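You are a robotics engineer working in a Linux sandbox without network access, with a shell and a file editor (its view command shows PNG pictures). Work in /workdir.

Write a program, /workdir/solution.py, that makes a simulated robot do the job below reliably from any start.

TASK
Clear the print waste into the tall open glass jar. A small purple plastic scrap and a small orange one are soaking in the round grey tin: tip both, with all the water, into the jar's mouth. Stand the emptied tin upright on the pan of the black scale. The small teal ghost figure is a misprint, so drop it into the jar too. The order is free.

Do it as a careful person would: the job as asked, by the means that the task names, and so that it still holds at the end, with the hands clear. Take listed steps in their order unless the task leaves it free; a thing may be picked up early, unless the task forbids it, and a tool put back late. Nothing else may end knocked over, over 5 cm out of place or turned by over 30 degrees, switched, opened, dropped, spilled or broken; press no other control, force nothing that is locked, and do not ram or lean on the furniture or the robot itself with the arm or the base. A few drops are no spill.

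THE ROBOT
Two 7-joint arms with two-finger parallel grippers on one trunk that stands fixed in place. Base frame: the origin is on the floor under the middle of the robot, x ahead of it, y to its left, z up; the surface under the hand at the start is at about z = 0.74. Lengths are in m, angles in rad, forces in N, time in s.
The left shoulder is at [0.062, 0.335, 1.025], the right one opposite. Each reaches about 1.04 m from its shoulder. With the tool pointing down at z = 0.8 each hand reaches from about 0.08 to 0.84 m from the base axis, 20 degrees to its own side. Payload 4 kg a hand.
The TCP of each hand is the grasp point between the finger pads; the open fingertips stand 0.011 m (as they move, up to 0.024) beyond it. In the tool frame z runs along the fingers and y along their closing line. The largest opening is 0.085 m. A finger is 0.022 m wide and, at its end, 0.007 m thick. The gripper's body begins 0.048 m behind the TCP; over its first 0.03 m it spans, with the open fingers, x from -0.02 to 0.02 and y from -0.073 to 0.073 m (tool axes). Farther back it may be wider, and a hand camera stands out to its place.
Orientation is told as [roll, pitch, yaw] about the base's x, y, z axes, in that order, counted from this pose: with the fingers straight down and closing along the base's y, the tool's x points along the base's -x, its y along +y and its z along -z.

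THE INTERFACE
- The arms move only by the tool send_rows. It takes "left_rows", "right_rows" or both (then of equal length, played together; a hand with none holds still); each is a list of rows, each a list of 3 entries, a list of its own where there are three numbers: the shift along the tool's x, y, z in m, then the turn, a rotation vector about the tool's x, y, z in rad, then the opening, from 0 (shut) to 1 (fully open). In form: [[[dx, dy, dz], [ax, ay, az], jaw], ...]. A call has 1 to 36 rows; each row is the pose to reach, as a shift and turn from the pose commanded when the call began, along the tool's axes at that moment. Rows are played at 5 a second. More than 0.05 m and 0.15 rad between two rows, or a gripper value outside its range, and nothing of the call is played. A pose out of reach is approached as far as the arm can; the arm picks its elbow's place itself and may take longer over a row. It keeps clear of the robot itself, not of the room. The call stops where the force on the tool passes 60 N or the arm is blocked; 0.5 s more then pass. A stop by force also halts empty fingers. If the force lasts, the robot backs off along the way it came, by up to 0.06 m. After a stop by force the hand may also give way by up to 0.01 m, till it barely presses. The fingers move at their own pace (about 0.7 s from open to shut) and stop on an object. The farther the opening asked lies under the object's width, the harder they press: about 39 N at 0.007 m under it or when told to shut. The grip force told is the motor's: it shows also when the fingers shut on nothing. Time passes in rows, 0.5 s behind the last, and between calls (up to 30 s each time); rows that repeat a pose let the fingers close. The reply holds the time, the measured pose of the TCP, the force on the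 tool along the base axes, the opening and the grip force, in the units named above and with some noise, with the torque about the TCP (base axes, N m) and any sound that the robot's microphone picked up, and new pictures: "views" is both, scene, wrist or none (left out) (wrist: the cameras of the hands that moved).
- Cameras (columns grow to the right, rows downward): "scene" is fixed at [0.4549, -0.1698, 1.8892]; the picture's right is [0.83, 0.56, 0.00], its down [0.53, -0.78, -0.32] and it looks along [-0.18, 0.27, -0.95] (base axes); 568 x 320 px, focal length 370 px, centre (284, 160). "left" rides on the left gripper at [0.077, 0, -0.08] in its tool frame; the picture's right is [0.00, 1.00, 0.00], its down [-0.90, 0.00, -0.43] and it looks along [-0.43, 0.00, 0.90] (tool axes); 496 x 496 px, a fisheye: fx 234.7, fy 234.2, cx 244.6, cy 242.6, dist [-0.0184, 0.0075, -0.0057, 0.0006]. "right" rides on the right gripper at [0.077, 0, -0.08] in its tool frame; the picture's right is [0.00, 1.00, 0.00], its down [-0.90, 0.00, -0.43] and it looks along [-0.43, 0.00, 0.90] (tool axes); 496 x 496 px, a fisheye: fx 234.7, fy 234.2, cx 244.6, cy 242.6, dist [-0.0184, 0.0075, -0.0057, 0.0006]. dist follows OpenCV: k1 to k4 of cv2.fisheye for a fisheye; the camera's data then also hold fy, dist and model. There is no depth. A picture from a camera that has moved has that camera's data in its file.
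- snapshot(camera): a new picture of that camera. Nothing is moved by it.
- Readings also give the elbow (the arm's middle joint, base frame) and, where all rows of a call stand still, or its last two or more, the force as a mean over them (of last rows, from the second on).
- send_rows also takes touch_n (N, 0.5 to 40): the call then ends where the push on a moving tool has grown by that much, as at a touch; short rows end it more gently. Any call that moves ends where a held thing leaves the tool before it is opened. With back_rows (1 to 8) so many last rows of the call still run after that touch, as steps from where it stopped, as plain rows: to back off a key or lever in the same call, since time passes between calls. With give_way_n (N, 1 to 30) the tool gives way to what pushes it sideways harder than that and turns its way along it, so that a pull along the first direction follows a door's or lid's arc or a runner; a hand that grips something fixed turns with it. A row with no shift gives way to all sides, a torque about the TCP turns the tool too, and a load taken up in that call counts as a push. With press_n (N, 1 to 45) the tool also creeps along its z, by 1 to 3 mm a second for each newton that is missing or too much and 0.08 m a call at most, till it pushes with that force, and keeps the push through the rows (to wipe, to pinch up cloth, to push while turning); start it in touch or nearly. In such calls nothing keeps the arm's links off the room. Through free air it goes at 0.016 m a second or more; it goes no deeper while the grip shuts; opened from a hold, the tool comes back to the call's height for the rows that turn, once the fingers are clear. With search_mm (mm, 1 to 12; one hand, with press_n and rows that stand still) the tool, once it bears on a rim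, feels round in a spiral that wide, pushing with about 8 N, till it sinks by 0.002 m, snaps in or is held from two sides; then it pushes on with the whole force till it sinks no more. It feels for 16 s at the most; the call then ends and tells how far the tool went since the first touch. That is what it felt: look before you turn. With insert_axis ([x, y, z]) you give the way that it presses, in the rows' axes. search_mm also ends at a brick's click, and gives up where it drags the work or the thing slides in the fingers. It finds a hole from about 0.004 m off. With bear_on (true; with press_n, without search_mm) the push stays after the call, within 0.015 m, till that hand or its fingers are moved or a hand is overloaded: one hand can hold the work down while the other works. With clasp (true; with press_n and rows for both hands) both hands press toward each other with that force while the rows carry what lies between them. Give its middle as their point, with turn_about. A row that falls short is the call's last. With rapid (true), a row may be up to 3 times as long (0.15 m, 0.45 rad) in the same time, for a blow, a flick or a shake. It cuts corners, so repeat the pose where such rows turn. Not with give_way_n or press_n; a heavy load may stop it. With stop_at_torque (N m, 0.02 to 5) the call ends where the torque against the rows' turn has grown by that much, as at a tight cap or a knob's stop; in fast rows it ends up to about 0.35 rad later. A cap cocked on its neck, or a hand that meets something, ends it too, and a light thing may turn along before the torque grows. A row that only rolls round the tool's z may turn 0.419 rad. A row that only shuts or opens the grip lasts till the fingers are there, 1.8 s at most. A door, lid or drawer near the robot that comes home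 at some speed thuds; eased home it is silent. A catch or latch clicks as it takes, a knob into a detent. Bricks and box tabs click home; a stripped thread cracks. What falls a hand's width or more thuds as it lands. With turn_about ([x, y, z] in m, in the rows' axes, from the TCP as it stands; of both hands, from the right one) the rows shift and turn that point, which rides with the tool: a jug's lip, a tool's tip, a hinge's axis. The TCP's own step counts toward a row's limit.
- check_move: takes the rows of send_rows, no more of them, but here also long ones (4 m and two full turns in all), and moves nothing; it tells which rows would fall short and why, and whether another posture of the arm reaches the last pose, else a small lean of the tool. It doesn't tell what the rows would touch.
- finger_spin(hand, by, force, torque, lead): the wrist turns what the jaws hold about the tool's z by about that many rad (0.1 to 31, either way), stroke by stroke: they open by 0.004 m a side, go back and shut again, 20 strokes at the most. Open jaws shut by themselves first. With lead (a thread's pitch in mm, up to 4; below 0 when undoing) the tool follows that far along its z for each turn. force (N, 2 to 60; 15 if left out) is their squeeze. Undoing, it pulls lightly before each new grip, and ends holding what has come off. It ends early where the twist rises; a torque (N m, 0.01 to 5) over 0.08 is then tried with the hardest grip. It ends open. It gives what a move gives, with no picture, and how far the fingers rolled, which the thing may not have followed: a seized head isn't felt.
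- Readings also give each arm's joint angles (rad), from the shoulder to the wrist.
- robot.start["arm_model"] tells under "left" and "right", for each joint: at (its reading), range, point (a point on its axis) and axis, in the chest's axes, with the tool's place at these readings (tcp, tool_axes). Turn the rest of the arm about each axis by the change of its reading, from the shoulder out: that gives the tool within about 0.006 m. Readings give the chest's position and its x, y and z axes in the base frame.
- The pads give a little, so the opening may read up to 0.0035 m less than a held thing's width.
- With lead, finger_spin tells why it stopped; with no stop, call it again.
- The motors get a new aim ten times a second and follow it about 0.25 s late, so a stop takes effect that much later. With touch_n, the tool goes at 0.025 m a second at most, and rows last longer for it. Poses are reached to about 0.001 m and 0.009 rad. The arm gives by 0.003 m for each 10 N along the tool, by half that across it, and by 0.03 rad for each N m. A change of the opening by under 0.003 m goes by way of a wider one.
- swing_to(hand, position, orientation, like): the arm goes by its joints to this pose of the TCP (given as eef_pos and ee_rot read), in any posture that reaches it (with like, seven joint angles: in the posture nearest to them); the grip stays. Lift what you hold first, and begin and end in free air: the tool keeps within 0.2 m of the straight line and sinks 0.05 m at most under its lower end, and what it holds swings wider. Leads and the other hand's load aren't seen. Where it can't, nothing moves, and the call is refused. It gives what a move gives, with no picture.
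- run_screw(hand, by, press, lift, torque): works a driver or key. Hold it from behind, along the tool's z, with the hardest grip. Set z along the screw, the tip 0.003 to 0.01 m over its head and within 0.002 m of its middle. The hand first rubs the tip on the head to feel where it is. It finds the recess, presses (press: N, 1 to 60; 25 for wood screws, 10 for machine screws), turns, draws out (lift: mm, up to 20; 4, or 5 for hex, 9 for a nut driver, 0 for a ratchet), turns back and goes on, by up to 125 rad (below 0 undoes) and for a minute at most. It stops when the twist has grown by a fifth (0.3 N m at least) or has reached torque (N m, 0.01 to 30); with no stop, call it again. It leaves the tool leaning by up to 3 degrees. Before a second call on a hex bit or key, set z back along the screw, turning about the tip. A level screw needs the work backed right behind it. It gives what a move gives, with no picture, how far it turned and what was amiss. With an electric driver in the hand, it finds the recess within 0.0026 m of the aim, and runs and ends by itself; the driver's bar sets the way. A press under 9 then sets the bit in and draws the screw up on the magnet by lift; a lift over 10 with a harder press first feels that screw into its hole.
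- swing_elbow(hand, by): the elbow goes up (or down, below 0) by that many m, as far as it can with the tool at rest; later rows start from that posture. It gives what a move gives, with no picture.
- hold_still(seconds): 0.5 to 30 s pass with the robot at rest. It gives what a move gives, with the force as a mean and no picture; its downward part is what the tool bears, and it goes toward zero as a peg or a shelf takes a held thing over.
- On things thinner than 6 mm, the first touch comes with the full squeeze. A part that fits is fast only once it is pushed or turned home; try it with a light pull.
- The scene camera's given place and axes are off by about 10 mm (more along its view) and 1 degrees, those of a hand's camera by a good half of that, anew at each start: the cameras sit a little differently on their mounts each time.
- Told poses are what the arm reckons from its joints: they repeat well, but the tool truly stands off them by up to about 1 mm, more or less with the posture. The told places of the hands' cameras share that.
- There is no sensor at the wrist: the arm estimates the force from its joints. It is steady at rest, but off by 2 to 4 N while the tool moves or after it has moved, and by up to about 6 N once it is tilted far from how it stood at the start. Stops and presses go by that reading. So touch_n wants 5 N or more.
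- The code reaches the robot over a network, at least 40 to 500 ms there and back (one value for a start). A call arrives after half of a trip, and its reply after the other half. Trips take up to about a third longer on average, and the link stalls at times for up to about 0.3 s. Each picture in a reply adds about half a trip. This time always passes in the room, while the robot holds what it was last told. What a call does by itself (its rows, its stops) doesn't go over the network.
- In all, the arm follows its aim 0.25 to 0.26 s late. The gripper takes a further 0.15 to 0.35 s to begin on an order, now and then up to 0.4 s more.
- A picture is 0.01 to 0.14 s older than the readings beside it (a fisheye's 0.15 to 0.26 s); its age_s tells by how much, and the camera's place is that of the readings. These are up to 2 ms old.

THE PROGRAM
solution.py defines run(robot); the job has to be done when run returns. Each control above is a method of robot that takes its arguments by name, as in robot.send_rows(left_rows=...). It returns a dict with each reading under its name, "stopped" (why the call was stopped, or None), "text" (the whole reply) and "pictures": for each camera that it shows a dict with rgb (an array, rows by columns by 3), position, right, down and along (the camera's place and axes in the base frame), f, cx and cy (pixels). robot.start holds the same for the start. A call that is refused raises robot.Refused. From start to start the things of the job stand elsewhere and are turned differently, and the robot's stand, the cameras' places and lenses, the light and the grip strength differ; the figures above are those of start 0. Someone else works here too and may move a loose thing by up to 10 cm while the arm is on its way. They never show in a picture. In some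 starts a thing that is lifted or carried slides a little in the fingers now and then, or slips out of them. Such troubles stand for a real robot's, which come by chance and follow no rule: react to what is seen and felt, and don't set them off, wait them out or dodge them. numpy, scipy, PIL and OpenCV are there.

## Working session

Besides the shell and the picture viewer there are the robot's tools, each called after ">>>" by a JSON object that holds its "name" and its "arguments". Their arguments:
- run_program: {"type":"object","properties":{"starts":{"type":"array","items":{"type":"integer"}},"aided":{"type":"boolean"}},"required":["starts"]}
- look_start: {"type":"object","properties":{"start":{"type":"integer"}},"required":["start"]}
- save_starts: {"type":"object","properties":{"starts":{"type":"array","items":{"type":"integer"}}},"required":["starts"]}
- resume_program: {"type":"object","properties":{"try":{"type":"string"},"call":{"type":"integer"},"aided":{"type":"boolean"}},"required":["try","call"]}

Start 0 reads:
time: 0.0
left_eef_pos: [0.332, 0.1779, 1.2161]
left_ee_rot: [0.0, 0.0, 0.002]
left_contact_force: [0.0, 0.0, 0.0]
left_wrist_torque: [0.0, 0.0, 0.0]
left_opening: 0.0853
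left_grasp_force: 0.1
left_joint angles: [0.426, 0.021, -0.082, 1.293, 0.002, 1.827, 2.632]
left_elbow: [0.069, 0.3321, 1.445]
right_eef_pos: [0.3701, -0.0678, 1.1544]
right_ee_rot: [-0.002, 0.0, 0.0]
right_contact_force: [0.0, 0.0, 0.0]
right_wrist_torque: [0.0, 0.0, 0.0]
right_opening: 0.0853
right_grasp_force: 0.0
right_joint angles: [0.7, 0.223, 0.002, 1.255, 0.0, 1.663, 2.443]
right_elbow: [0.1351, -0.274, 1.4349]
chest position: [-0.0002, 0.0, 1.0248]
chest axes: [[1.0, 0.0, 0.0], [0.0, 1.0, 0.0], [0.0, 0.0, 1.0]]
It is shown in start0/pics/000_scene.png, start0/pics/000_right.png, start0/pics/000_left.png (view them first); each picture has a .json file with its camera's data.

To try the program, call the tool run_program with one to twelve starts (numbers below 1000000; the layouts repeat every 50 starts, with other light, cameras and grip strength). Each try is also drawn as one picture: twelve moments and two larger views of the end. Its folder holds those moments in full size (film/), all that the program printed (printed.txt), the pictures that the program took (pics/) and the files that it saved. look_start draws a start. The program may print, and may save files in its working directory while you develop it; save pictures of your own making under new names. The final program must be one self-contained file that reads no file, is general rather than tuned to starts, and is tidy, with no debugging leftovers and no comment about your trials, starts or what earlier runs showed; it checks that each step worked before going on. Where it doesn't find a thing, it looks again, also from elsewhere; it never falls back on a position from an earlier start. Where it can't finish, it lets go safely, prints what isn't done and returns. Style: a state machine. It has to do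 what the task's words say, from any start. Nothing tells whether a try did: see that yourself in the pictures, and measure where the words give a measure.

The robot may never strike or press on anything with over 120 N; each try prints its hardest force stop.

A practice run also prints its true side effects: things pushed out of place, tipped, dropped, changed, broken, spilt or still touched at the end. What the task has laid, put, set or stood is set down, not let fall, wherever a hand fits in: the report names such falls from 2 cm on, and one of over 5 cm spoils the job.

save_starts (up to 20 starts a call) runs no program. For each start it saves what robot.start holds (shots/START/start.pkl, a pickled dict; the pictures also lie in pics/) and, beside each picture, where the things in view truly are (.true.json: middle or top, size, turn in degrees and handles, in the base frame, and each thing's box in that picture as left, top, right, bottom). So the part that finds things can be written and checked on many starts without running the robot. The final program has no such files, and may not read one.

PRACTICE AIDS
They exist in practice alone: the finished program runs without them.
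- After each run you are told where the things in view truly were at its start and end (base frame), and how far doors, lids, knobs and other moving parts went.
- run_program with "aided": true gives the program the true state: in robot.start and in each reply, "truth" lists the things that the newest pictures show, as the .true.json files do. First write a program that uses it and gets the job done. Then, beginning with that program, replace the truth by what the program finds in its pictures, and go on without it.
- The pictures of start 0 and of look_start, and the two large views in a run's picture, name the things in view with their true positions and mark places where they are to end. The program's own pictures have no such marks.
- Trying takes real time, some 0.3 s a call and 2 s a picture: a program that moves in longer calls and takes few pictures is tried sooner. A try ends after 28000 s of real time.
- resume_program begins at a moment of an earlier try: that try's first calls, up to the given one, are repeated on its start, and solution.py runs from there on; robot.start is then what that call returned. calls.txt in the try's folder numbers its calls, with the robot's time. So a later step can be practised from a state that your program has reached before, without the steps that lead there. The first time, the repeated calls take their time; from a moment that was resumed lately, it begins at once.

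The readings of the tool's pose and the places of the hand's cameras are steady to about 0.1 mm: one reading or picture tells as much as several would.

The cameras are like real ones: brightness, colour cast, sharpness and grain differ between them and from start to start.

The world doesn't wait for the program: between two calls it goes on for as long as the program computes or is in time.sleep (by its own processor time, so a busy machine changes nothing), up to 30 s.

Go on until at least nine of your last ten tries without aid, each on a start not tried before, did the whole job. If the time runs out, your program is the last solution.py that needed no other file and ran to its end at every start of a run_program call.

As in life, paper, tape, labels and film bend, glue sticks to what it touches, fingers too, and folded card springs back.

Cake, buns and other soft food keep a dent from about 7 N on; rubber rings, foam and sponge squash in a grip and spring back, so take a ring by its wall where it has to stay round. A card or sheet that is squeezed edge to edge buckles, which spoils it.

```bash
cd /workdir; ls -laR . | head -50; cat start0/pics/*.json; nproc; free -g; python3 -c "import cv2, scipy, numpy; print(cv2.__version__, scipy.__version__, numpy.__version__)"; pip list 2>/dev/null
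```

```text
.:
total 16
drwxr-xr-x  4 agent agent 4096 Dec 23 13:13 .
drwxr-xr-x 22 root  root  4096 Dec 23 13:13 ..
drwxr-xr-x  2 agent agent 4096 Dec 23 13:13 pics
drwxr-xr-x  3 agent agent 4096 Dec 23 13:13 start0

./pics:
total 8
drwxr-xr-x 2 agent agent 4096 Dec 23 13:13 .
drwxr-xr-x 4 agent agent 4096 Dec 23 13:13 ..

./start0:
total 12
drwxr-xr-x 3 agent agent 4096 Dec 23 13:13 .
drwxr-xr-x 4 agent agent 4096 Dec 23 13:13 ..
drwxr-xr-x 2 agent agent 4096 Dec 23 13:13 pics

./start0/pics:
total 1044
drwxr-xr-x 2 agent agent   4096 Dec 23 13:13 .
drwxr-xr-x 3 agent agent   4096 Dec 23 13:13 ..
-rw-r--r-- 1 agent agent    274 Jan  1  1970 000_left.json
-rw-r--r-- 1 agent agent 379093 Jan  1  1970 000_left.png
-rw-r--r-- 1 agent agent    274 Jan  1  1970 000_right.json
-rw-r--r-- 1 agent agent 342336 Jan  1  1970 000_right.png
-rw-r--r-- 1 agent agent    197 Jan  1  1970 000_scene.json
-rw-r--r-- 1 agent agent 319708 Jan  1  1970 000_scene.png
{"position": [0.2552, 0.1775, 1.2955], "right": [-0.0006, 1.0, -0.0019], "down": [0.9031, 0.0014, 0.4295], "along": [0.4295, -0.0014, -0.9031], "f": 234.7, "cx": 244.6, "cy": 242.6, "fy": 234.2, "dist": [-0.0184, 0.0075, -0.0057, 0.0006], "model": "fisheye", "age_s": 0.235}{"position": [0.2938, -0.0677, 1.2351], "right": [0.0011, 1.0, -0.0033], "down": [0.9031, 0.0004, 0.4294], "along": [0.4294, -0.0034, -0.9031], "f": 234.7, "cx": 244.6, "cy": 242.6, "fy": 234.2, "dist": [-0.0184, 0.0075, -0.0057, 0.0006], "model": "fisheye", "age_s": 0.228}{"position": [0.4549, -0.1698, 1.8892], "right": [0.8256, 0.5642, 0.0], "down": [0.534, -0.7814, -0.3228], "along": [-0.1821, 0.2665, -0.9465], "f": 369.8, "cx": 284.0, "cy": 160.0, "age_s": 0.108}2
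               total        used        free      shared  buff/cache   available
Mem:               3           0           3           0           0           3
Swap:              0           0           0
4.12.0 1.16.1 2.3.5
```

View /workdir/start0/pics/000_scene.png

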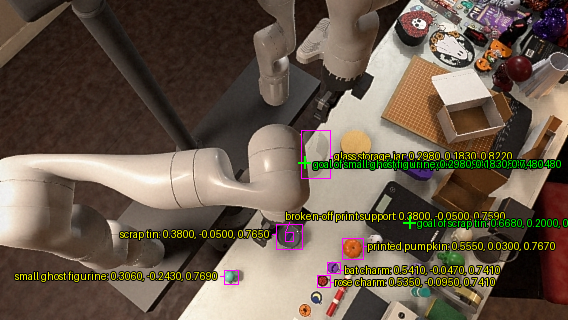

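View /workdir/start0/pics/000_right.png

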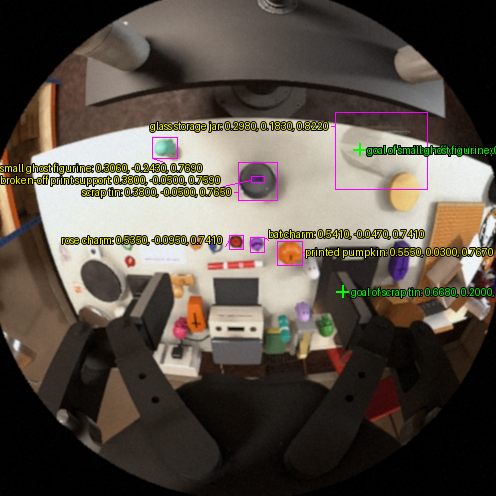

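View /workdir/start0/pics/000_left.png

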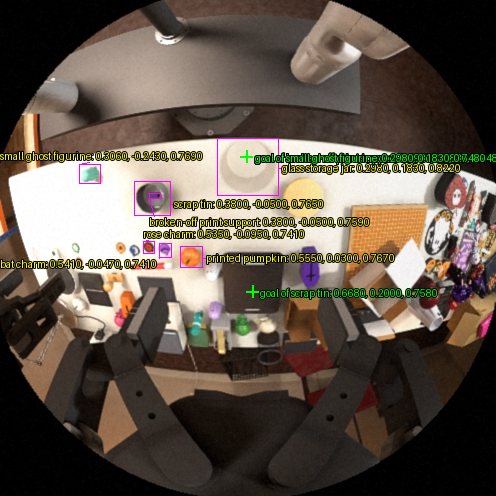

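>>> {"name": "save_starts", "arguments": {"starts": [0,1,2,3,4,5,6,7,8,9,10,11,12,13,14,15,16,17,18,19]}}

```text
shots/0: start.pkl, pics/000_scene.true.json, pics/000_right.true.json, pics/000_left.true.json
shots/1: start.pkl, pics/000_scene.true.json, pics/000_right.true.json, pics/000_left.true.json
shots/2: start.pkl, pics/000_scene.true.json, pics/000_right.true.json, pics/000_left.true.json
shots/3: start.pkl, pics/000_scene.true.json, pics/000_right.true.json, pics/000_left.true.json
shots/4: start.pkl, pics/000_scene.true.json, pics/000_right.true.json, pics/000_left.true.json
shots/5: start.pkl, pics/000_scene.true.json, pics/000_right.true.json, pics/000_left.true.json
shots/6: start.pkl, pics/000_scene.true.json, pics/000_right.true.json, pics/000_left.true.json
shots/7: start.pkl, pics/000_scene.true.json, pics/000_right.true.json, pics/000_left.true.json
shots/8: start.pkl, pics/000_scene.true.json, pics/000_right.true.json, pics/000_left.true.json
shots/9: start.pkl, pics/000_scene.true.json, pics/000_right.true.json, pics/000_left.true.json
shots/10: start.pkl, pics/000_scene.true.json, pics/000_right.true.json, pics/000_left.true.json
shots/11: start.pkl, pics/000_scene.true.json, pics/000_right.true.json, pics/000_left.true.json
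shots/12: start.pkl, pics/000_scene.true.json, pics/000_right.true.json, pics/000_left.true.json
shots/13: start.pkl, pics/000_scene.true.json, pics/000_right.true.json, pics/000_left.true.json
shots/14: start.pkl, pics/000_scene.true.json, pics/000_right.true.json, pics/000_left.true.json
shots/15: start.pkl, pics/000_scene.true.json, pics/000_right.true.json, pics/000_left.true.json
shots/16: start.pkl, pics/000_scene.true.json, pics/000_right.true.json, pics/000_left.true.json
shots/17: start.pkl, pics/000_scene.true.json, pics/000_right.true.json, pics/000_left.true.json
shots/18: start.pkl, pics/000_scene.true.json, pics/000_right.true.json, pics/000_left.true.json
shots/19: start.pkl, pics/000_scene.true.json, pics/000_right.true.json, pics/000_left.true.json
```

```bash
cd /workdir; ls -R shots/0; cat shots/0/pics/000_scene.true.json; echo; cat shots/0/pics/000_left.true.json; echo; python3 -c "
import pickle
s=pickle.load(open('shots/0/start.pkl','rb'))
for k,v in s.items():
    if k=='pictures':
        for c,p in v.items(): print(c,{a:(b if a!='rgb' else b.shape) for a,b in p.items()})
    else: print(k,repr(v))
"
```

```text
shots/0:
pics
start.pkl

shots/0/pics:
000_left.json
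000_left.png
000_left.true.json
000_right.json
000_right.png
000_right.true.json
000_scene.json
000_scene.png
000_scene.true.json
{"time_s": 0.0, "things": [{"name": "broken-off print support", "centre": [0.38, -0.05, 0.759], "size": [0.026, 0.013, 0.01], "yaw": -90.0, "tilt": 0, "foot_top_z": [0.754, 0.764], "box": [285, 232, 293, 241]}, {"name": "glass storage jar", "centre": [0.298, 0.183, 0.822], "size": [0.1, 0.1, 0.164], "yaw": 90.0, "tilt": 0, "foot_top_z": [0.74, 0.904], "box": [301, 130, 330, 178]}, {"name": "scrap tin", "centre": [0.38, -0.05, 0.765], "size": [0.076, 0.074, 0.05], "yaw": -90.0, "tilt": 0, "foot_top_z": [0.74, 0.79], "box": [276, 224, 302, 249]}, {"name": "postal scale pan", "top": [0.668, 0.2, 0.758], "size": [0.146, 0.14], "yaw": -90.0}, {"name": "small ghost figurine", "centre": [0.306, -0.243, 0.769], "size": [0.042, 0.041, 0.058], "yaw": 85.0, "tilt": 0, "foot_top_z": [0.74, 0.798], "box": [224, 270, 238, 284]}, {"name": "rose charm", "centre": [0.535, -0.095, 0.741], "size": [0.034, 0.04, 0.003], "yaw": -50.0, "tilt": 0, "foot_top_z": [0.74, 0.743], "box": [317, 275, 330, 287]}, {"name": "bat charm", "centre": [0.541, -0.047, 0.741], "size": [0.034, 0.04, 0.003], "yaw": -80.0, "tilt": 0, "foot_top_z": [0.74, 0.743], "box": [327, 262, 340, 273]}, {"name": "printed pumpkin", "centre": [0.555, 0.03, 0.767], "size": [0.058, 0.058, 0.053], "yaw": -90.0, "tilt": 0, "foot_top_z": [0.74, 0.793], "box": [342, 238, 363, 259]}]}
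{"time_s": 0.0, "things": [{"name": "broken-off print support", "centre": [0.38, -0.05, 0.759], "size": [0.026, 0.013, 0.01], "yaw": -90.0, "tilt": 0, "foot_top_z": [0.754, 0.764], "box": [149, 193, 160, 198]}, {"name": "glass storage jar", "centre": [0.298, 0.183, 0.822], "size": [0.1, 0.1, 0.164], "yaw": 90.0, "tilt": 0, "foot_top_z": [0.74, 0.904], "box": [217, 138, 278, 195]}, {"name": "scrap tin", "centre": [0.38, -0.05, 0.765], "size": [0.076, 0.074, 0.05], "yaw": -90.0, "tilt": 0, "foot_top_z": [0.74, 0.79], "box": [134, 181, 170, 215]}, {"name": "postal scale pan", "top": [0.668, 0.2, 0.758], "size": [0.146, 0.14], "yaw": -90.0}, {"name": "small ghost figurine", "centre": [0.306, -0.243, 0.769], "size": [0.042, 0.041, 0.058], "yaw": 85.0, "tilt": 0, "foot_top_z": [0.74, 0.798], "box": [79, 164, 100, 183]}, {"name": "rose charm", "centre": [0.535, -0.095, 0.741], "size": [0.034, 0.04, 0.003], "yaw": -50.0, "tilt": 0, "foot_top_z": [0.74, 0.743], "box": [143, 241, 154, 253]}, {"name": "bat charm", "centre": [0.541, -0.047, 0.741], "size": [0.034, 0.04, 0.003], "yaw": -80.0, "tilt": 0, "foot_top_z": [0.74, 0.743], "box": [159, 243, 171, 257]}, {"name": "printed pumpkin", "centre": [0.555, 0.03, 0.767], "size": [0.058, 0.058, 0.053], "yaw": -90.0, "tilt": 0, "foot_top_z": [0.74, 0.793], "box": [180, 246, 202, 267]}]}
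stopped None
text 'time: 0.0\nleft_eef_pos: [0.332, 0.1779, 1.2161]\nleft_ee_rot: [0.0, 0.0, 0.002]\nleft_contact_force: [0.0, 0.0, 0.0]\nleft_wrist_torque: [0.0, 0.0, 0.0]\nleft_opening: 0.0853\nleft_grasp_force: 0.1\nleft_joint angles: [0.426, 0.021, -0.082, 1.293, 0.002, 1.827, 2.632]\nleft_elbow: [0.069, 0.3321, 1.445]\nright_eef_pos: [0.3701, -0.0678, 1.1544]\nright_ee_rot: [-0.002, 0.0, 0.0]\nright_contact_force: [0.0, 0.0, 0.0]\nright_wrist_torque: [0.0, 0.0, 0.0]\nright_opening: 0.0853\nright_grasp_force: 0.0\nright_joint angles: [0.7, 0.223, 0.002, 1.255, 0.0, 1.663, 2.443]\nright_elbow: [0.1351, -0.274, 1.4349]\nchest position: [-0.0002, 0.0, 1.0248]\nchest axes: [[1.0, 0.0, 0.0], [0.0, 1.0, 0.0], [0.0, 0.0, 1.0]]'
time 0.0
left_eef_pos [0.332, 0.1779, 1.2161]
left_ee_rot [0.0, 0.0, 0.002]
left_contact_force [0.0, 0.0, 0.0]
left_wrist_torque [0.0, 0.0, 0.0]
left_opening 0.0853
left_grasp_force 0.1
left_joint angles [0.426, 0.021, -0.082, 1.293, 0.002, 1.827, 2.632]
left_elbow [0.069, 0.3321, 1.445]
right_eef_pos [0.3701, -0.0678, 1.1544]
right_ee_rot [-0.002, 0.0, 0.0]
right_contact_force [0.0, 0.0, 0.0]
right_wrist_torque [0.0, 0.0, 0.0]
right_opening 0.0853
right_grasp_force 0.0
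right_joint angles [0.7, 0.223, 0.002, 1.255, 0.0, 1.663, 2.443]
right_elbow [0.1351, -0.274, 1.4349]
chest position [-0.0002, 0.0, 1.0248]
chest axes [[1.0, 0.0, 0.0], [0.0, 1.0, 0.0], [0.0, 0.0, 1.0]]
scene {'position': array([ 0.4549, -0.1698,  1.8892]), 'right': array([0.8256, 0.5642, 0.    ]), 'down': array([ 0.534 , -0.7814, -0.3228]), 'along': array([-0.1821,  0.2665, -0.9465]), 'f': 369.8, 'cx': 284.0, 'cy': 160.0, 'age_s': 0.108, 'rgb': (320, 568, 3)}
right {'position': array([ 0.2938, -0.0677,  1.2351]), 'right': array([ 0.0011,  1.    , -0.0033]), 'down': array([9.031e-01, 4.000e-04, 4.294e-01]), 'along': array([ 0.4294, -0.0034, -0.9031]), 'f': 234.7, 'cx': 244.6, 'cy': 242.6, 'fy': 234.2, 'dist': array([-0.0184,  0.0075, -0.0057,  0.0006]), 'model': 'fisheye', 'age_s': 0.228, 'rgb': (496, 496, 3)}
left {'position': array([0.2552, 0.1775, 1.2955]), 'right': array([-6.0e-04,  1.0e+00, -1.9e-03]), 'down': array([0.9031, 0.0014, 0.4295]), 'along': array([ 0.4295, -0.0014, -0.9031]), 'f': 234.7, 'cx': 244.6, 'cy': 242.6, 'fy': 234.2, 'dist': array([-0.0184,  0.0075, -0.0057,  0.0006]), 'model': 'fisheye', 'age_s': 0.235, 'rgb': (496, 496, 3)}
arm_model {'left': {'at': [0.42638, 0.02025, -0.08186, 1.29329, 0.00192, 1.82806, 2.63231], 'range': [[-3.05433, 3.05433], [-2.19911, 2.19911], [-3.05433, 3.05433], [0.03491, 2.53073], [-3.05433, 3.05433], [-2.04204, 2.04204], [-3.05433, 3.05433]], 'point': [[0.06, 0.33, -0.1284], [0.0622, 0.3349, 0.0], [0.0687, 0.3389, 0.2103], [0.0695, 0.3316, 0.4207], [0.2425, 0.228, 0.4737], [0.3319, 0.178, 0.5007], [0.3319, 0.1779, 0.3332]], 'axis': [[0.0, 0.0, -1.0], [0.4136, 0.9104, 0.0], [0.0184, -0.0084, 0.9998], [0.4867, 0.8736, -0.0017], [0.845, -0.4703, 0.2545], [0.4863, 0.8738, 0.0001], [0.0001, 0.0001, -1.0]], 'slides': [False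, False, False, False, False, False, False], 'tcp': [0.3319, 0.1779, 0.1912], 'tool_axes': [[-1.0, -0.0013, -0.0001], [-0.0013, 1.0, 0.0001], [0.0001, 0.0001, -1.0]]}, 'right': {'at': [0.70058, 0.22393, 0.00209, 1.25454, 0.00035, 1.664, 2.44259], 'range': [[-3.05433, 3.05433], [-2.19911, 2.19911], [-3.05433, 3.05433], [0.03491, 2.53073], [-3.05433, 3.05433], [-2.04204, 2.04204], [-3.05433, 3.05433]], 'point': [[0.06, -0.33, -0.1284], [0.0635, -0.3341, 0.0], [0.1033, -0.3089, 0.2051], [0.1349, -0.2738, 0.4102], [0.2898, -0.1355, 0.4294], [0.3704, -0.0675, 0.4392], [0.3703, -0.0676, 0.2718]], 'axis': [[0.0, 0.0, 1.0], [-0.6447, 0.7644, 0.0], [-0.1698, -0.1432, -0.975], [-0.6431, 0.7658, -0.0005], [-0.7625, -0.6404, -0.0921], [-0.6431, 0.7658, -0.0009], [0.0002, 0.0013, 1.0]], 'slides': [False, False, False, False, False, False, False], 'tcp': [0.3702, -0.0678, 0.1297], 'tool_axes': [[-1.0, 0.0005, 0.0002], [0.0005, 1.0, -0.0013], [-0.0002, -0.0013, -1.0]]}}
```

>>> {"name": "save_starts", "arguments": {"starts": [20,21,22,23,24,25,26,27,28,29,30,31,32,33,34]}}

```text
shots/20: start.pkl, pics/000_scene.true.json, pics/000_right.true.json, pics/000_left.true.json
shots/21: start.pkl, pics/000_scene.true.json, pics/000_right.true.json, pics/000_left.true.json
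shots/22: start.pkl, pics/000_scene.true.json, pics/000_right.true.json, pics/000_left.true.json
shots/23: start.pkl, pics/000_scene.true.json, pics/000_right.true.json, pics/000_left.true.json
shots/24: start.pkl, pics/000_scene.true.json, pics/000_right.true.json, pics/000_left.true.json
shots/25: start.pkl, pics/000_scene.true.json, pics/000_right.true.json, pics/000_left.true.json
shots/26: start.pkl, pics/000_scene.true.json, pics/000_right.true.json, pics/000_left.true.json
shots/27: start.pkl, pics/000_scene.true.json, pics/000_right.true.json, pics/000_left.true.json
shots/28: start.pkl, pics/000_scene.true.json, pics/000_right.true.json, pics/000_left.true.json
shots/29: start.pkl, pics/000_scene.true.json, pics/000_right.true.json, pics/000_left.true.json
shots/30: start.pkl, pics/000_scene.true.json, pics/000_right.true.json, pics/000_left.true.json
shots/31: start.pkl, pics/000_scene.true.json, pics/000_right.true.json, pics/000_left.true.json
shots/32: start.pkl, pics/000_scene.true.json, pics/000_right.true.json, pics/000_left.true.json
shots/33: start.pkl, pics/000_scene.true.json, pics/000_right.true.json, pics/000_left.true.json
shots/34: start.pkl, pics/000_scene.true.json, pics/000_right.true.json, pics/000_left.true.json
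```

```bash
cd /workdir; cat > summ.py <<'E'
import pickle,json,glob,numpy as np
for i in range(35):
    s=pickle.load(open(f'shots/{i}/start.pkl','rb'))
    T={}
    for c in ['scene','left','right']:
        for t in json.load(open(f'shots/{i}/pics/000_{c}.true.json'))['things']:
            T.setdefault(t['name'],t)
    print(i,'chest',s['chest position'],'L',s['left_eef_pos'],s['left_ee_rot'],'R',s['right_eef_pos'],s['right_ee_rot'], 'cam',s['pictures']['scene']['position'])
    for n,t in T.items():
        print('    ',n,t.get('centre',t.get('top')),t['size'],t['yaw'],t.get('foot_top_z'))
E
python3 summ.py
```

```text
0 chest [-0.0002, 0.0, 1.0248] L [0.332, 0.1779, 1.2161] [0.0, 0.0, 0.002] R [0.3701, -0.0678, 1.1544] [-0.002, 0.0, 0.0] cam [ 0.4549 -0.1698  1.8892]
     broken-off print support [0.38, -0.05, 0.759] [0.026, 0.013, 0.01] -90.0 [0.754, 0.764]
     glass storage jar [0.298, 0.183, 0.822] [0.1, 0.1, 0.164] 90.0 [0.74, 0.904]
     scrap tin [0.38, -0.05, 0.765] [0.076, 0.074, 0.05] -90.0 [0.74, 0.79]
     postal scale pan [0.668, 0.2, 0.758] [0.146, 0.14] -90.0 None
     small ghost figurine [0.306, -0.243, 0.769] [0.042, 0.041, 0.058] 85.0 [0.74, 0.798]
     rose charm [0.535, -0.095, 0.741] [0.034, 0.04, 0.003] -50.0 [0.74, 0.743]
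     bat charm [0.541, -0.047, 0.741] [0.034, 0.04, 0.003] -80.0 [0.74, 0.743]
     printed pumpkin [0.555, 0.03, 0.767] [0.058, 0.058, 0.053] -90.0 [0.74, 0.793]
1 chest [-0.0, -0.0001, 1.0248] L [0.4186, 0.1905, 1.1555] [-0.002, -0.002, 0.0] R [0.3498, -0.1382, 1.1552] [0.0, 0.0, 0.002] cam [ 0.556  -0.2928  1.8608]
     broken-off print support [0.38, -0.1, 0.759] [0.026, 0.013, 0.01] -90.0 [0.754, 0.764]
     glass storage jar [0.449, 0.134, 0.822] [0.1, 0.1, 0.164] 129.0 [0.74, 0.904]
     scrap tin [0.38, -0.1, 0.765] [0.076, 0.074, 0.05] -90.0 [0.74, 0.79]
     postal scale pan [0.668, 0.15, 0.758] [0.146, 0.14] -90.0 None
     small ghost figurine [0.291, -0.294, 0.769] [0.042, 0.041, 0.058] -13.0 [0.74, 0.798]
     lid [0.39, 0.27, 0.753] [0.1, 0.1, 0.025] -90.0 [0.74, 0.765]Traceback (most recent call last):
  File "/workdir/summ.py", line 10, in <module>
    print('    ',n,t.get('centre',t.get('top')),t['size'],t['yaw'],t.get('foot_top_z'))
                                                ~^^^^^^^^
KeyError: 'size'
```

```bash
cd /workdir; cat > summ.py <<'E'
import pickle,json,glob,numpy as np
names=set()
for i in range(35):
    s=pickle.load(open(f'shots/{i}/start.pkl','rb'))
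    T={}
    for c in ['scene','left','right']:
        for t in json.load(open(f'shots/{i}/pics/000_{c}.true.json'))['things']:
            T.setdefault(t['name'],t)
    print(i,'chest',s['chest position'],'L',s['left_eef_pos'],'R',s['right_eef_pos'], 'cam',s['pictures']['scene']['position'])
    out=''
    for n,t in T.items():
        if n not in names: print('   NEW',t); names.add(n)
        if n in('glass storage jar','scrap tin','postal scale pan','small ghost figurine','lid'):
            out+=f" {n.split()[-1]} {t.get('centre',t.get('top'))} {t.get('size')} {t.get('yaw')};"
    print('   ',out)
E
python3 summ.py
```

```text
0 chest [-0.0002, 0.0, 1.0248] L [0.332, 0.1779, 1.2161] R [0.3701, -0.0678, 1.1544] cam [ 0.4549 -0.1698  1.8892]
   NEW {'name': 'broken-off print support', 'centre': [0.38, -0.05, 0.759], 'size': [0.026, 0.013, 0.01], 'yaw': -90.0, 'tilt': 0, 'foot_top_z': [0.754, 0.764], 'box': [285, 232, 293, 241]}
   NEW {'name': 'glass storage jar', 'centre': [0.298, 0.183, 0.822], 'size': [0.1, 0.1, 0.164], 'yaw': 90.0, 'tilt': 0, 'foot_top_z': [0.74, 0.904], 'box': [301, 130, 330, 178]}
   NEW {'name': 'scrap tin', 'centre': [0.38, -0.05, 0.765], 'size': [0.076, 0.074, 0.05], 'yaw': -90.0, 'tilt': 0, 'foot_top_z': [0.74, 0.79], 'box': [276, 224, 302, 249]}
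   NEW {'name': 'postal scale pan', 'top': [0.668, 0.2, 0.758], 'size': [0.146, 0.14], 'yaw': -90.0}
   NEW {'name': 'small ghost figurine', 'centre': [0.306, -0.243, 0.769], 'size': [0.042, 0.041, 0.058], 'yaw': 85.0, 'tilt': 0, 'foot_top_z': [0.74, 0.798], 'box': [224, 270, 238, 284]}
   NEW {'name': 'rose charm', 'centre': [0.535, -0.095, 0.741], 'size': [0.034, 0.04, 0.003], 'yaw': -50.0, 'tilt': 0, 'foot_top_z': [0.74, 0.743], 'box': [317, 275, 330, 287]}
   NEW {'name': 'bat charm', 'centre': [0.541, -0.047, 0.741], 'size': [0.034, 0.04, 0.003], 'yaw': -80.0, 'tilt': 0, 'foot_top_z': [0.74, 0.743], 'box': [327, 262, 340, 273]}
   NEW {'name': 'printed pumpkin', 'centre': [0.555, 0.03, 0.767], 'size': [0.058, 0.058, 0.053], 'yaw': -90.0, 'tilt': 0, 'foot_top_z': [0.74, 0.793], 'box': [342, 238, 363, 259]}
     jar [0.298, 0.183, 0.822] [0.1, 0.1, 0.164] 90.0; tin [0.38, -0.05, 0.765] [0.076, 0.074, 0.05] -90.0; pan [0.668, 0.2, 0.758] [0.146, 0.14] -90.0; figurine [0.306, -0.243, 0.769] [0.042, 0.041, 0.058] 85.0;
1 chest [-0.0, -0.0001, 1.0248] L [0.4186, 0.1905, 1.1555] R [0.3498, -0.1382, 1.1552] cam [ 0.556  -0.2928  1.8608]
   NEW {'name': 'lid', 'centre': [0.39, 0.27, 0.753], 'size': [0.1, 0.1, 0.025], 'yaw': -90.0, 'tilt': 0, 'foot_top_z': [0.74, 0.765], 'box': [349, 141, 383, 173]}
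   NEW {'name': 'power key of the postal scale', 'centre': [0.564, 0.205, 0.759], 'handles': [[0.564, 0.205, 0.761]], 'moves': 'slides', 'axis': [0.0, 0.0, -1.0], 'now': -0.0, 'shut_open': [0.0, 0.002], 'box': [399, 206, 405, 212]}
   NEW {'name': 'postal scale tare button', 'centre': [0.564, 0.095, 0.759], 'handles': [[0.564, 0.095, 0.761]], 'moves': 'slides', 'axis': [0.0, 0.0, -1.0], 'now': -0.0, 'shut_open': [0.0, 0.002], 'box': [375, 235, 382, 241]}
   NEW {'name': 'small coffin box lid', 'centre': [0.585, 0.311, 0.772], 'size': [0.054, 0.113, 0.011], 'yaw': -90.0, 'tilt': 0, 'foot_top_z': [0.767, 0.778], 'box': [410, 172, 451, 201]}
   NEW {'name': 'right dust flap of the brown mailer box', 'centre': [0.678, 0.304, 0.81], 'handles': [[0.676, 0.302, 0.833]], 'moves': 'turns', 'axis': [-0.02, -1.0, 0.0], 'pivot': [0.681, 0.302, 0.79], 'now': 96.0, 'shut_open': [0.0, 200.0], 'box': [454, 192, 472, 216]}
     jar [0.449, 0.134, 0.822] [0.1, 0.1, 0.164] 129.0; tin [0.38, -0.1, 0.765] [0.076, 0.074, 0.05] -90.0; pan [0.668, 0.15, 0.758] [0.146, 0.14] -90.0; figurine [0.291, -0.294, 0.769] [0.042, 0.041, 0.058] -13.0; lid [0.39, 0.27, 0.753] [0.1, 0.1, 0.025] -90.0;
2 chest [-0.0001, 0.0, 1.0247] L [0.3559, 0.1252, 1.196] R [0.4149, -0.1981, 1.1549] cam [ 0.7222 -0.1526  1.8418]
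     jar [0.512, 0.139, 0.822] [0.1, 0.1, 0.164] -12.0; tin [0.43, -0.1, 0.765] [0.076, 0.074, 0.05] -90.0; pan [0.718, 0.15, 0.758] [0.146, 0.14] -90.0; figurine [0.466, -0.309, 0.769] [0.042, 0.041, 0.058] 70.0;
3 chest [0.0001, 0.0001, 1.0248] L [0.3291, 0.1809, 1.1941] R [0.3567, -0.1176, 1.1556] cam [ 0.7377 -0.3034  1.8518]
     jar [0.504, 0.185, 0.822] [0.1, 0.1, 0.164] -139.0; tin [0.43, -0.05, 0.765] [0.076, 0.074, 0.05] -90.0; pan [0.718, 0.2, 0.758] [0.146, 0.14] -90.0; figurine [0.442, -0.388, 0.769] [0.042, 0.041, 0.058] -72.0;
4 chest [-0.0001, -0.0, 1.0249] L [0.3472, 0.1456, 1.2311] R [0.3315, -0.1779, 1.1791] cam [ 0.4243 -0.2248  1.8797]
     jar [0.364, 0.072, 0.822] [0.1, 0.1, 0.164] 110.0; tin [0.38, -0.05, 0.765] [0.076, 0.074, 0.05] -90.0; pan [0.668, 0.2, 0.758] [0.146, 0.14] -90.0; figurine [0.441, -0.321, 0.769] [0.042, 0.041, 0.058] 122.0;
5 chest [-0.0, -0.0001, 1.0248] L [0.4122, 0.2039, 1.1552] R [0.4191, -0.1896, 1.1553] cam [ 0.6374 -0.1673  1.865 ]
   NEW {'name': 'spider charm', 'centre': [0.539, -0.195, 0.741], 'size': [0.034, 0.04, 0.003], 'yaw': -102.0, 'tilt': 0, 'foot_top_z': [0.74, 0.743], 'box': [257, 263, 269, 276]}
   NEW {'name': 'moon charm', 'centre': [0.547, -0.147, 0.741], 'size': [0.034, 0.04, 0.003], 'yaw': -110.0, 'tilt': 0, 'foot_top_z': [0.74, 0.743], 'box': [272, 257, 283, 270]}
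   NEW {'name': 'marker pen cap', 'centre': [0.597, -0.148, 0.749], 'size': [0.018, 0.018, 0.04], 'yaw': 4.0, 'tilt': 90, 'foot_top_z': [0.739, 0.759], 'box': [279, 272, 293, 285]}
   NEW {'name': 'rubber stamp', 'centre': [0.64, -0.24, 0.779], 'size': [0.062, 0.032, 0.078], 'yaw': -90.0, 'tilt': 0, 'foot_top_z': [0.74, 0.818], 'handles': [[0.64, -0.24, 0.801]], 'box': [256, 299, 278, 319]}
   NEW {'name': 'order card', 'centre': [0.56, -0.29, 0.74], 'size': [0.127, 0.076, 0.0], 'yaw': -90.0, 'tilt': 0, 'foot_top_z': [0.74, 0.74], 'box': [215, 271, 264, 317]}
     jar [0.427, 0.13, 0.822] [0.1, 0.1, 0.164] 134.0; tin [0.38, -0.05, 0.765] [0.076, 0.074, 0.05] -90.0; pan [0.668, 0.2, 0.758] [0.146, 0.14] -90.0; figurine [0.476, -0.325, 0.769] [0.042, 0.041, 0.058] 41.0; lid [0.39, 0.32, 0.753] [0.1, 0.1, 0.025] -90.0;
6 chest [0.0001, -0.0001, 1.0248] L [0.3611, 0.2838, 1.1951] R [0.3735, -0.0443, 1.2271] cam [ 0.085  -0.0758  1.826 ]
     jar [0.366, 0.135, 0.822] [0.1, 0.1, 0.164] -146.0; tin [0.38, 0.0, 0.765] [0.076, 0.074, 0.05] -90.0; pan [0.668, 0.25, 0.758] [0.146, 0.14] -90.0; figurine [0.296, -0.102, 0.769] [0.042, 0.041, 0.058] 6.0;
7 chest [0.0, -0.0001, 1.0249] L [0.367, 0.0825, 1.1549] R [0.3835, -0.2562, 1.1553] cam [ 0.7742 -0.1541  2.2334]
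     jar [0.403, 0.041, 0.822] [0.1, 0.1, 0.164] -60.0; tin [0.48, -0.1, 0.765] [0.076, 0.074, 0.05] -90.0; pan [0.768, 0.15, 0.758] [0.146, 0.14] -90.0; figurine [0.422, -0.357, 0.769] [0.042, 0.041, 0.058] -137.0;
8 chest [-0.0001, 0.0001, 1.025] L [0.3432, 0.1544, 1.2108] R [0.3615, -0.1037, 1.155] cam [ 0.8619 -0.2241  2.1992]
     jar [0.435, 0.154, 0.822] [0.1, 0.1, 0.164] -119.0; tin [0.48, 0.0, 0.765] [0.076, 0.074, 0.05] -90.0; pan [0.768, 0.25, 0.758] [0.146, 0.14] -90.0; figurine [0.558, -0.312, 0.769] [0.042, 0.041, 0.058] -163.0;
9 chest [-0.0, 0.0, 1.025] L [0.3228, 0.1929, 1.2196] R [0.3662, -0.0851, 1.1552] cam [ 0.4745 -0.1718  1.8254]
     jar [0.403, 0.122, 0.822] [0.1, 0.1, 0.164] 105.0; tin [0.43, 0.0, 0.765] [0.076, 0.074, 0.05] -90.0; pan [0.718, 0.25, 0.758] [0.146, 0.14] -90.0; figurine [0.527, -0.066, 0.769] [0.042, 0.041, 0.058] -48.0;
10 chest [-0.0001, 0.0001, 1.0249] L [0.4159, 0.1965, 1.1549] R [0.3239, -0.1903, 1.2351] cam [ 0.5944 -0.2508  1.8547]
     jar [0.407, 0.07, 0.822] [0.1, 0.1, 0.164] -12.0; tin [0.43, -0.1, 0.765] [0.076, 0.074, 0.05] -90.0; pan [0.718, 0.15, 0.758] [0.146, 0.14] -90.0; figurine [0.433, -0.306, 0.769] [0.042, 0.041, 0.058] -170.0; lid [0.44, 0.27, 0.753] [0.1, 0.1, 0.025] -90.0;
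11 chest [-0.0, -0.0, 1.0248] L [0.3264, 0.187, 1.2261] R [0.4216, -0.1839, 1.1551] cam [0.488  0.1216 1.8839]
   NEW {'name': 'marker pen', 'centre': [0.593, -0.144, 0.749], 'size': [0.018, 0.018, 0.122], 'yaw': 4.0, 'tilt': 90, 'foot_top_z': [0.739, 0.759], 'box': [175, 186, 204, 207]}
     jar [0.415, 0.007, 0.822] [0.1, 0.1, 0.164] -179.0; tin [0.38, -0.1, 0.765] [0.076, 0.074, 0.05] -90.0; pan [0.668, 0.15, 0.758] [0.146, 0.14] -90.0; figurine [0.297, -0.017, 0.769] [0.042, 0.041, 0.058] -113.0;
12 chest [0.0, 0.0, 1.0246] L [0.3124, 0.2084, 1.243] R [0.3659, -0.084, 1.1762] cam [ 0.6398 -0.2268  1.8392]
     jar [0.412, 0.147, 0.822] [0.1, 0.1, 0.164] 6.0; tin [0.48, -0.05, 0.765] [0.076, 0.074, 0.05] -90.0; pan [0.768, 0.2, 0.758] [0.146, 0.14] -90.0; figurine [0.427, -0.158, 0.769] [0.042, 0.041, 0.058] 38.0;
13 chest [-0.0001, 0.0, 1.0248] L [0.4143, 0.2002, 1.1549] R [0.3588, -0.1129, 1.1552] cam [ 0.705  -0.126   1.8596]
     jar [0.573, 0.181, 0.822] [0.1, 0.1, 0.164] 178.0; tin [0.48, -0.05, 0.765] [0.076, 0.074, 0.05] -90.0; pan [0.768, 0.2, 0.758] [0.146, 0.14] -90.0; figurine [0.591, -0.283, 0.769] [0.042, 0.041, 0.058] 90.0; lid [0.49, 0.32, 0.753] [0.1, 0.1, 0.025] -90.0;
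14 chest [0.0, 0.0001, 1.0248] L [0.3598, 0.1097, 1.1551] R [0.339, -0.1638, 1.1848] cam [ 0.7454 -0.3202  1.8521]
     jar [0.401, 0.137, 0.822] [0.1, 0.1, 0.164] 115.0; tin [0.48, -0.1, 0.765] [0.076, 0.074, 0.05] -90.0; pan [0.768, 0.15, 0.758] [0.146, 0.14] -90.0; figurine [0.42, -0.338, 0.769] [0.042, 0.041, 0.058] -155.0;
15 chest [-0.0002, 0.0, 1.0249] L [0.3223, 0.1937, 1.2311] R [0.3709, -0.0586, 1.1555] cam [0.7432 0.0583 1.8544]
     jar [0.484, 0.15, 0.822] [0.1, 0.1, 0.164] 33.0; tin [0.48, -0.05, 0.765] [0.076, 0.074, 0.05] -90.0; pan [0.768, 0.2, 0.758] [0.146, 0.14] -90.0; figurine [0.401, -0.063, 0.769] [0.042, 0.041, 0.058] 27.0;
16 chest [0.0, -0.0, 1.025] L [0.3393, 0.1625, 1.1954] R [0.347, -0.1454, 1.2213] cam [ 0.5861 -0.2712  1.8354]
     jar [0.428, 0.091, 0.822] [0.1, 0.1, 0.164] 93.0; tin [0.43, -0.05, 0.765] [0.076, 0.074, 0.05] -90.0; pan [0.718, 0.2, 0.758] [0.146, 0.14] -90.0; figurine [0.388, -0.222, 0.769] [0.042, 0.041, 0.058] 43.0;
17 chest [-0.0001, 0.0002, 1.0248] L [0.3271, 0.1858, 1.2272] R [0.3556, -0.1207, 1.1831] cam [0.3897 0.0456 1.864 ]
     jar [0.496, 0.206, 0.822] [0.1, 0.1, 0.164] 89.0; tin [0.48, -0.05, 0.765] [0.076, 0.074, 0.05] -90.0; pan [0.768, 0.2, 0.758] [0.146, 0.14] -90.0; figurine [0.478, -0.232, 0.769] [0.042, 0.041, 0.058] 180.0;
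18 chest [-0.0003, 0.0001, 1.0247] L [0.3015, 0.225, 1.2277] R [0.3706, -0.0625, 1.1546] cam [0.4941 0.2306 1.883 ]
     jar [0.442, 0.184, 0.822] [0.1, 0.1, 0.164] -11.0; tin [0.43, -0.05, 0.765] [0.076, 0.074, 0.05] -90.0; pan [0.718, 0.2, 0.758] [0.146, 0.14] -90.0; figurine [0.335, -0.09, 0.769] [0.042, 0.041, 0.058] -69.0;
19 chest [-0.0, 0.0, 1.0248] L [0.352, 0.1323, 1.1551] R [0.3499, -0.1377, 1.1788] cam [ 0.6069 -0.1424  1.8627]
     jar [0.409, 0.107, 0.822] [0.1, 0.1, 0.164] -50.0; tin [0.38, -0.05, 0.765] [0.076, 0.074, 0.05] -90.0; pan [0.668, 0.2, 0.758] [0.146, 0.14] -90.0; figurine [0.461, -0.301, 0.769] [0.042, 0.041, 0.058] 99.0; lid [0.39, 0.32, 0.753] [0.1, 0.1, 0.025] -90.0;
20 chest [0.0, -0.0001, 1.0247] L [0.4143, 0.1988, 1.1551] R [0.3591, -0.1116, 1.1809] cam [ 0.6634 -0.1682  1.8612]
     jar [0.49, 0.122, 0.822] [0.1, 0.1, 0.164] -45.0; tin [0.43, -0.05, 0.765] [0.076, 0.074, 0.05] -90.0; pan [0.718, 0.2, 0.758] [0.146, 0.14] -90.0; figurine [0.332, -0.215, 0.769] [0.042, 0.041, 0.058] 170.0; lid [0.44, 0.32, 0.753] [0.1, 0.1, 0.025] -90.0;
21 chest [-0.0001, -0.0001, 1.0248] L [0.3224, 0.1951, 1.2195] R [0.3583, -0.1144, 1.1552] cam [ 0.718  -0.0508  1.8281]
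     jar [0.466, 0.173, 0.822] [0.1, 0.1, 0.164] -77.0; tin [0.43, 0.0, 0.765] [0.076, 0.074, 0.05] -90.0; pan [0.718, 0.25, 0.758] [0.146, 0.14] -90.0; figurine [0.474, -0.133, 0.769] [0.042, 0.041, 0.058] -148.0;
22 chest [0.0, 0.0, 1.0246] L [0.3202, 0.1971, 1.2351] R [0.3575, -0.1152, 1.1546] cam [0.3825 0.0031 1.8903]
     jar [0.373, 0.089, 0.822] [0.1, 0.1, 0.164] 115.0; tin [0.43, -0.05, 0.765] [0.076, 0.074, 0.05] -90.0; pan [0.718, 0.2, 0.758] [0.146, 0.14] -90.0; figurine [0.516, -0.194, 0.769] [0.042, 0.041, 0.058] -135.0;
23 chest [-0.0001, -0.0001, 1.0249] L [0.3375, 0.1669, 1.1882] R [0.3515, -0.1351, 1.1551] cam [ 0.7869 -0.0313  1.8621]
     jar [0.511, 0.167, 0.822] [0.1, 0.1, 0.164] -137.0; tin [0.48, -0.05, 0.765] [0.076, 0.074, 0.05] -90.0; pan [0.768, 0.2, 0.758] [0.146, 0.14] -90.0; figurine [0.587, -0.329, 0.769] [0.042, 0.041, 0.058] -118.0;
24 chest [-0.0, 0.0001, 1.0249] L [0.4094, 0.2088, 1.1551] R [0.417, -0.1934, 1.1546] cam [ 0.8053 -0.2321  1.8592]
     jar [0.493, 0.159, 0.822] [0.1, 0.1, 0.164] 36.0; tin [0.43, -0.05, 0.765] [0.076, 0.074, 0.05] -90.0; pan [0.718, 0.2, 0.758] [0.146, 0.14] -90.0; figurine [0.41, -0.416, 0.769] [0.042, 0.041, 0.058] -20.0; lid [0.44, 0.32, 0.753] [0.1, 0.1, 0.025] -90.0;
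25 chest [-0.0002, 0.0, 1.0248] L [0.3559, 0.1246, 1.1548] R [0.3503, -0.138, 1.1558] cam [0.5562 0.1202 2.2351]
     jar [0.418, 0.074, 0.822] [0.1, 0.1, 0.164] -93.0; tin [0.38, -0.05, 0.765] [0.076, 0.074, 0.05] -90.0; pan [0.668, 0.2, 0.758] [0.146, 0.14] -90.0; figurine [0.464, -0.338, 0.769] [0.042, 0.041, 0.058] -28.0; lid [0.39, 0.32, 0.753] [0.1, 0.1, 0.025] -90.0;
26 chest [-0.0, -0.0, 1.0248] L [0.3344, 0.1724, 1.1873] R [0.3645, -0.0943, 1.1968] cam [0.4095 0.0144 1.8702]
     jar [0.462, 0.171, 0.822] [0.1, 0.1, 0.164] -112.0; tin [0.43, -0.05, 0.765] [0.076, 0.074, 0.05] -90.0; pan [0.718, 0.2, 0.758] [0.146, 0.14] -90.0; figurine [0.505, -0.211, 0.769] [0.042, 0.041, 0.058] -5.0;
27 chest [0.0001, 0.0001, 1.0246] L [0.3757, 0.2653, 1.1839] R [0.457, -0.0534, 1.1546] cam [ 0.0911 -0.0353  1.8398]
     jar [0.335, 0.177, 0.822] [0.1, 0.1, 0.164] -60.0; tin [0.38, 0.0, 0.765] [0.076, 0.074, 0.05] -90.0; pan [0.668, 0.25, 0.758] [0.146, 0.14] -90.0; figurine [0.313, -0.179, 0.769] [0.042, 0.041, 0.058] -72.0; lid [0.39, 0.37, 0.753] [0.1, 0.1, 0.025] -90.0;
28 chest [-0.0, -0.0, 1.0249] L [0.3472, 0.1439, 1.1949] R [0.3553, -0.1227, 1.1558] cam [ 0.4223 -0.0141  1.8872]
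     jar [0.485, 0.114, 0.822] [0.1, 0.1, 0.164] 19.0; tin [0.43, -0.05, 0.765] [0.076, 0.074, 0.05] -90.0; pan [0.718, 0.2, 0.758] [0.146, 0.14] -90.0; figurine [0.448, -0.304, 0.769] [0.042, 0.041, 0.058] 168.0;
29 chest [0.0001, -0.0, 1.0246] L [0.3166, 0.2031, 1.202] R [0.3601, -0.1094, 1.199] cam [ 0.1136 -0.0726  1.8499]
     jar [0.45, 0.145, 0.822] [0.1, 0.1, 0.164] 22.0; tin [0.38, -0.05, 0.765] [0.076, 0.074, 0.05] -90.0; pan [0.668, 0.2, 0.758] [0.146, 0.14] -90.0; figurine [0.321, -0.255, 0.769] [0.042, 0.041, 0.058] -159.0;
30 chest [-0.0001, -0.0, 1.0247] L [0.3415, 0.1576, 1.2037] R [0.3384, -0.1643, 1.2069] cam [ 0.5832 -0.1031  1.9094]
     jar [0.362, 0.055, 0.822] [0.1, 0.1, 0.164] -94.0; tin [0.38, -0.05, 0.765] [0.076, 0.074, 0.05] -90.0; pan [0.668, 0.2, 0.758] [0.146, 0.14] -90.0; figurine [0.432, -0.394, 0.769] [0.042, 0.041, 0.058] -88.0;
31 chest [-0.0001, 0.0002, 1.0247] L [0.4258, 0.3948, 1.1554] R [0.3714, -0.0611, 1.155] cam [0.2626 0.2873 1.8556]
   NEW {'name': 'right dust flap of the large white mailer box', 'centre': [0.637, 0.573, 0.844], 'handles': [[0.63, 0.562, 0.862]], 'moves': 'turns', 'axis': [0.74, -0.67, 0.0], 'pivot': [0.647, 0.581, 0.827], 'now': 125.0, 'shut_open': [0.0, 200.0]}
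     jar [0.493, 0.181, 0.822] [0.1, 0.1, 0.164] -104.0; tin [0.43, 0.0, 0.765] [0.076, 0.074, 0.05] -90.0; pan [0.718, 0.25, 0.758] [0.146, 0.14] -90.0; figurine [0.357, 0.088, 0.769] [0.042, 0.041, 0.058] -84.0; lid [0.44, 0.37, 0.753] [0.1, 0.1, 0.025] -90.0;
32 chest [-0.0001, -0.0001, 1.0246] L [0.3454, 0.1476, 1.2164] R [0.3324, -0.1764, 1.2253] cam [ 0.6377 -0.3574  1.8469]
     jar [0.401, 0.074, 0.822] [0.1, 0.1, 0.164] 9.0; tin [0.43, -0.1, 0.765] [0.076, 0.074, 0.05] -90.0; pan [0.718, 0.15, 0.758] [0.146, 0.14] -90.0; figurine [0.369, -0.358, 0.769] [0.042, 0.041, 0.058] -57.0;
33 chest [0.0001, -0.0, 1.0249] L [0.3364, 0.1687, 1.196] R [0.3504, -0.1365, 1.1552] cam [0.5318 0.0729 1.9006]
     jar [0.472, 0.142, 0.822] [0.1, 0.1, 0.164] 116.0; tin [0.48, 0.0, 0.765] [0.076, 0.074, 0.05] -90.0; pan [0.768, 0.25, 0.758] [0.146, 0.14] -90.0; figurine [0.572, -0.285, 0.769] [0.042, 0.041, 0.058] -46.0;
34 chest [0.0001, -0.0, 1.025] L [0.4138, 0.2008, 1.155] R [0.3535, -0.1296, 1.1551] cam [0.2515 0.0863 1.8683]
     jar [0.359, 0.131, 0.822] [0.1, 0.1, 0.164] -154.0; tin [0.43, -0.1, 0.765] [0.076, 0.074, 0.05] -90.0; pan [0.718, 0.15, 0.758] [0.146, 0.14] -90.0; figurine [0.489, -0.23, 0.769] [0.042, 0.041, 0.058] 11.0; lid [0.44, 0.27, 0.753] [0.1, 0.1, 0.025] -90.0;
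```

```bash
cd /workdir; mkdir -p v; cat > mont.py <<'E'
import sys,cv2,numpy as np
def mont(ims,cols,scale=1):
    ims=[cv2.resize(i,None,fx=scale,fy=scale,interpolation=cv2.INTER_CUBIC) for i in ims]
    h=max(i.shape[0] for i in ims);w=max(i.shape[1] for i in ims)
    rows=(len(ims)+cols-1)//cols
    o=np.zeros((rows*h,cols*w,3),np.uint8)
    for k,i in enumerate(ims):
        o[k//cols*h:k//cols*h+i.shape[0],k%cols*w:k%cols*w+i.shape[1]]=i
    return o
if __name__=='__main__':
    out,cols,scale=sys.argv[1],int(sys.argv[2]),float(sys.argv[3])
    cv2.imwrite(out,mont([cv2.imread(f) for f in sys.argv[4:]],cols,scale))
E
python3 mont.py v/a.png 2 1.5 shots/{1,4,11,13}/pics/000_scene.png
python3 mont.py v/b.png 2 1.6 shots/{4,11}/pics/000_{left,right}.png
```

```text
(no output)
```

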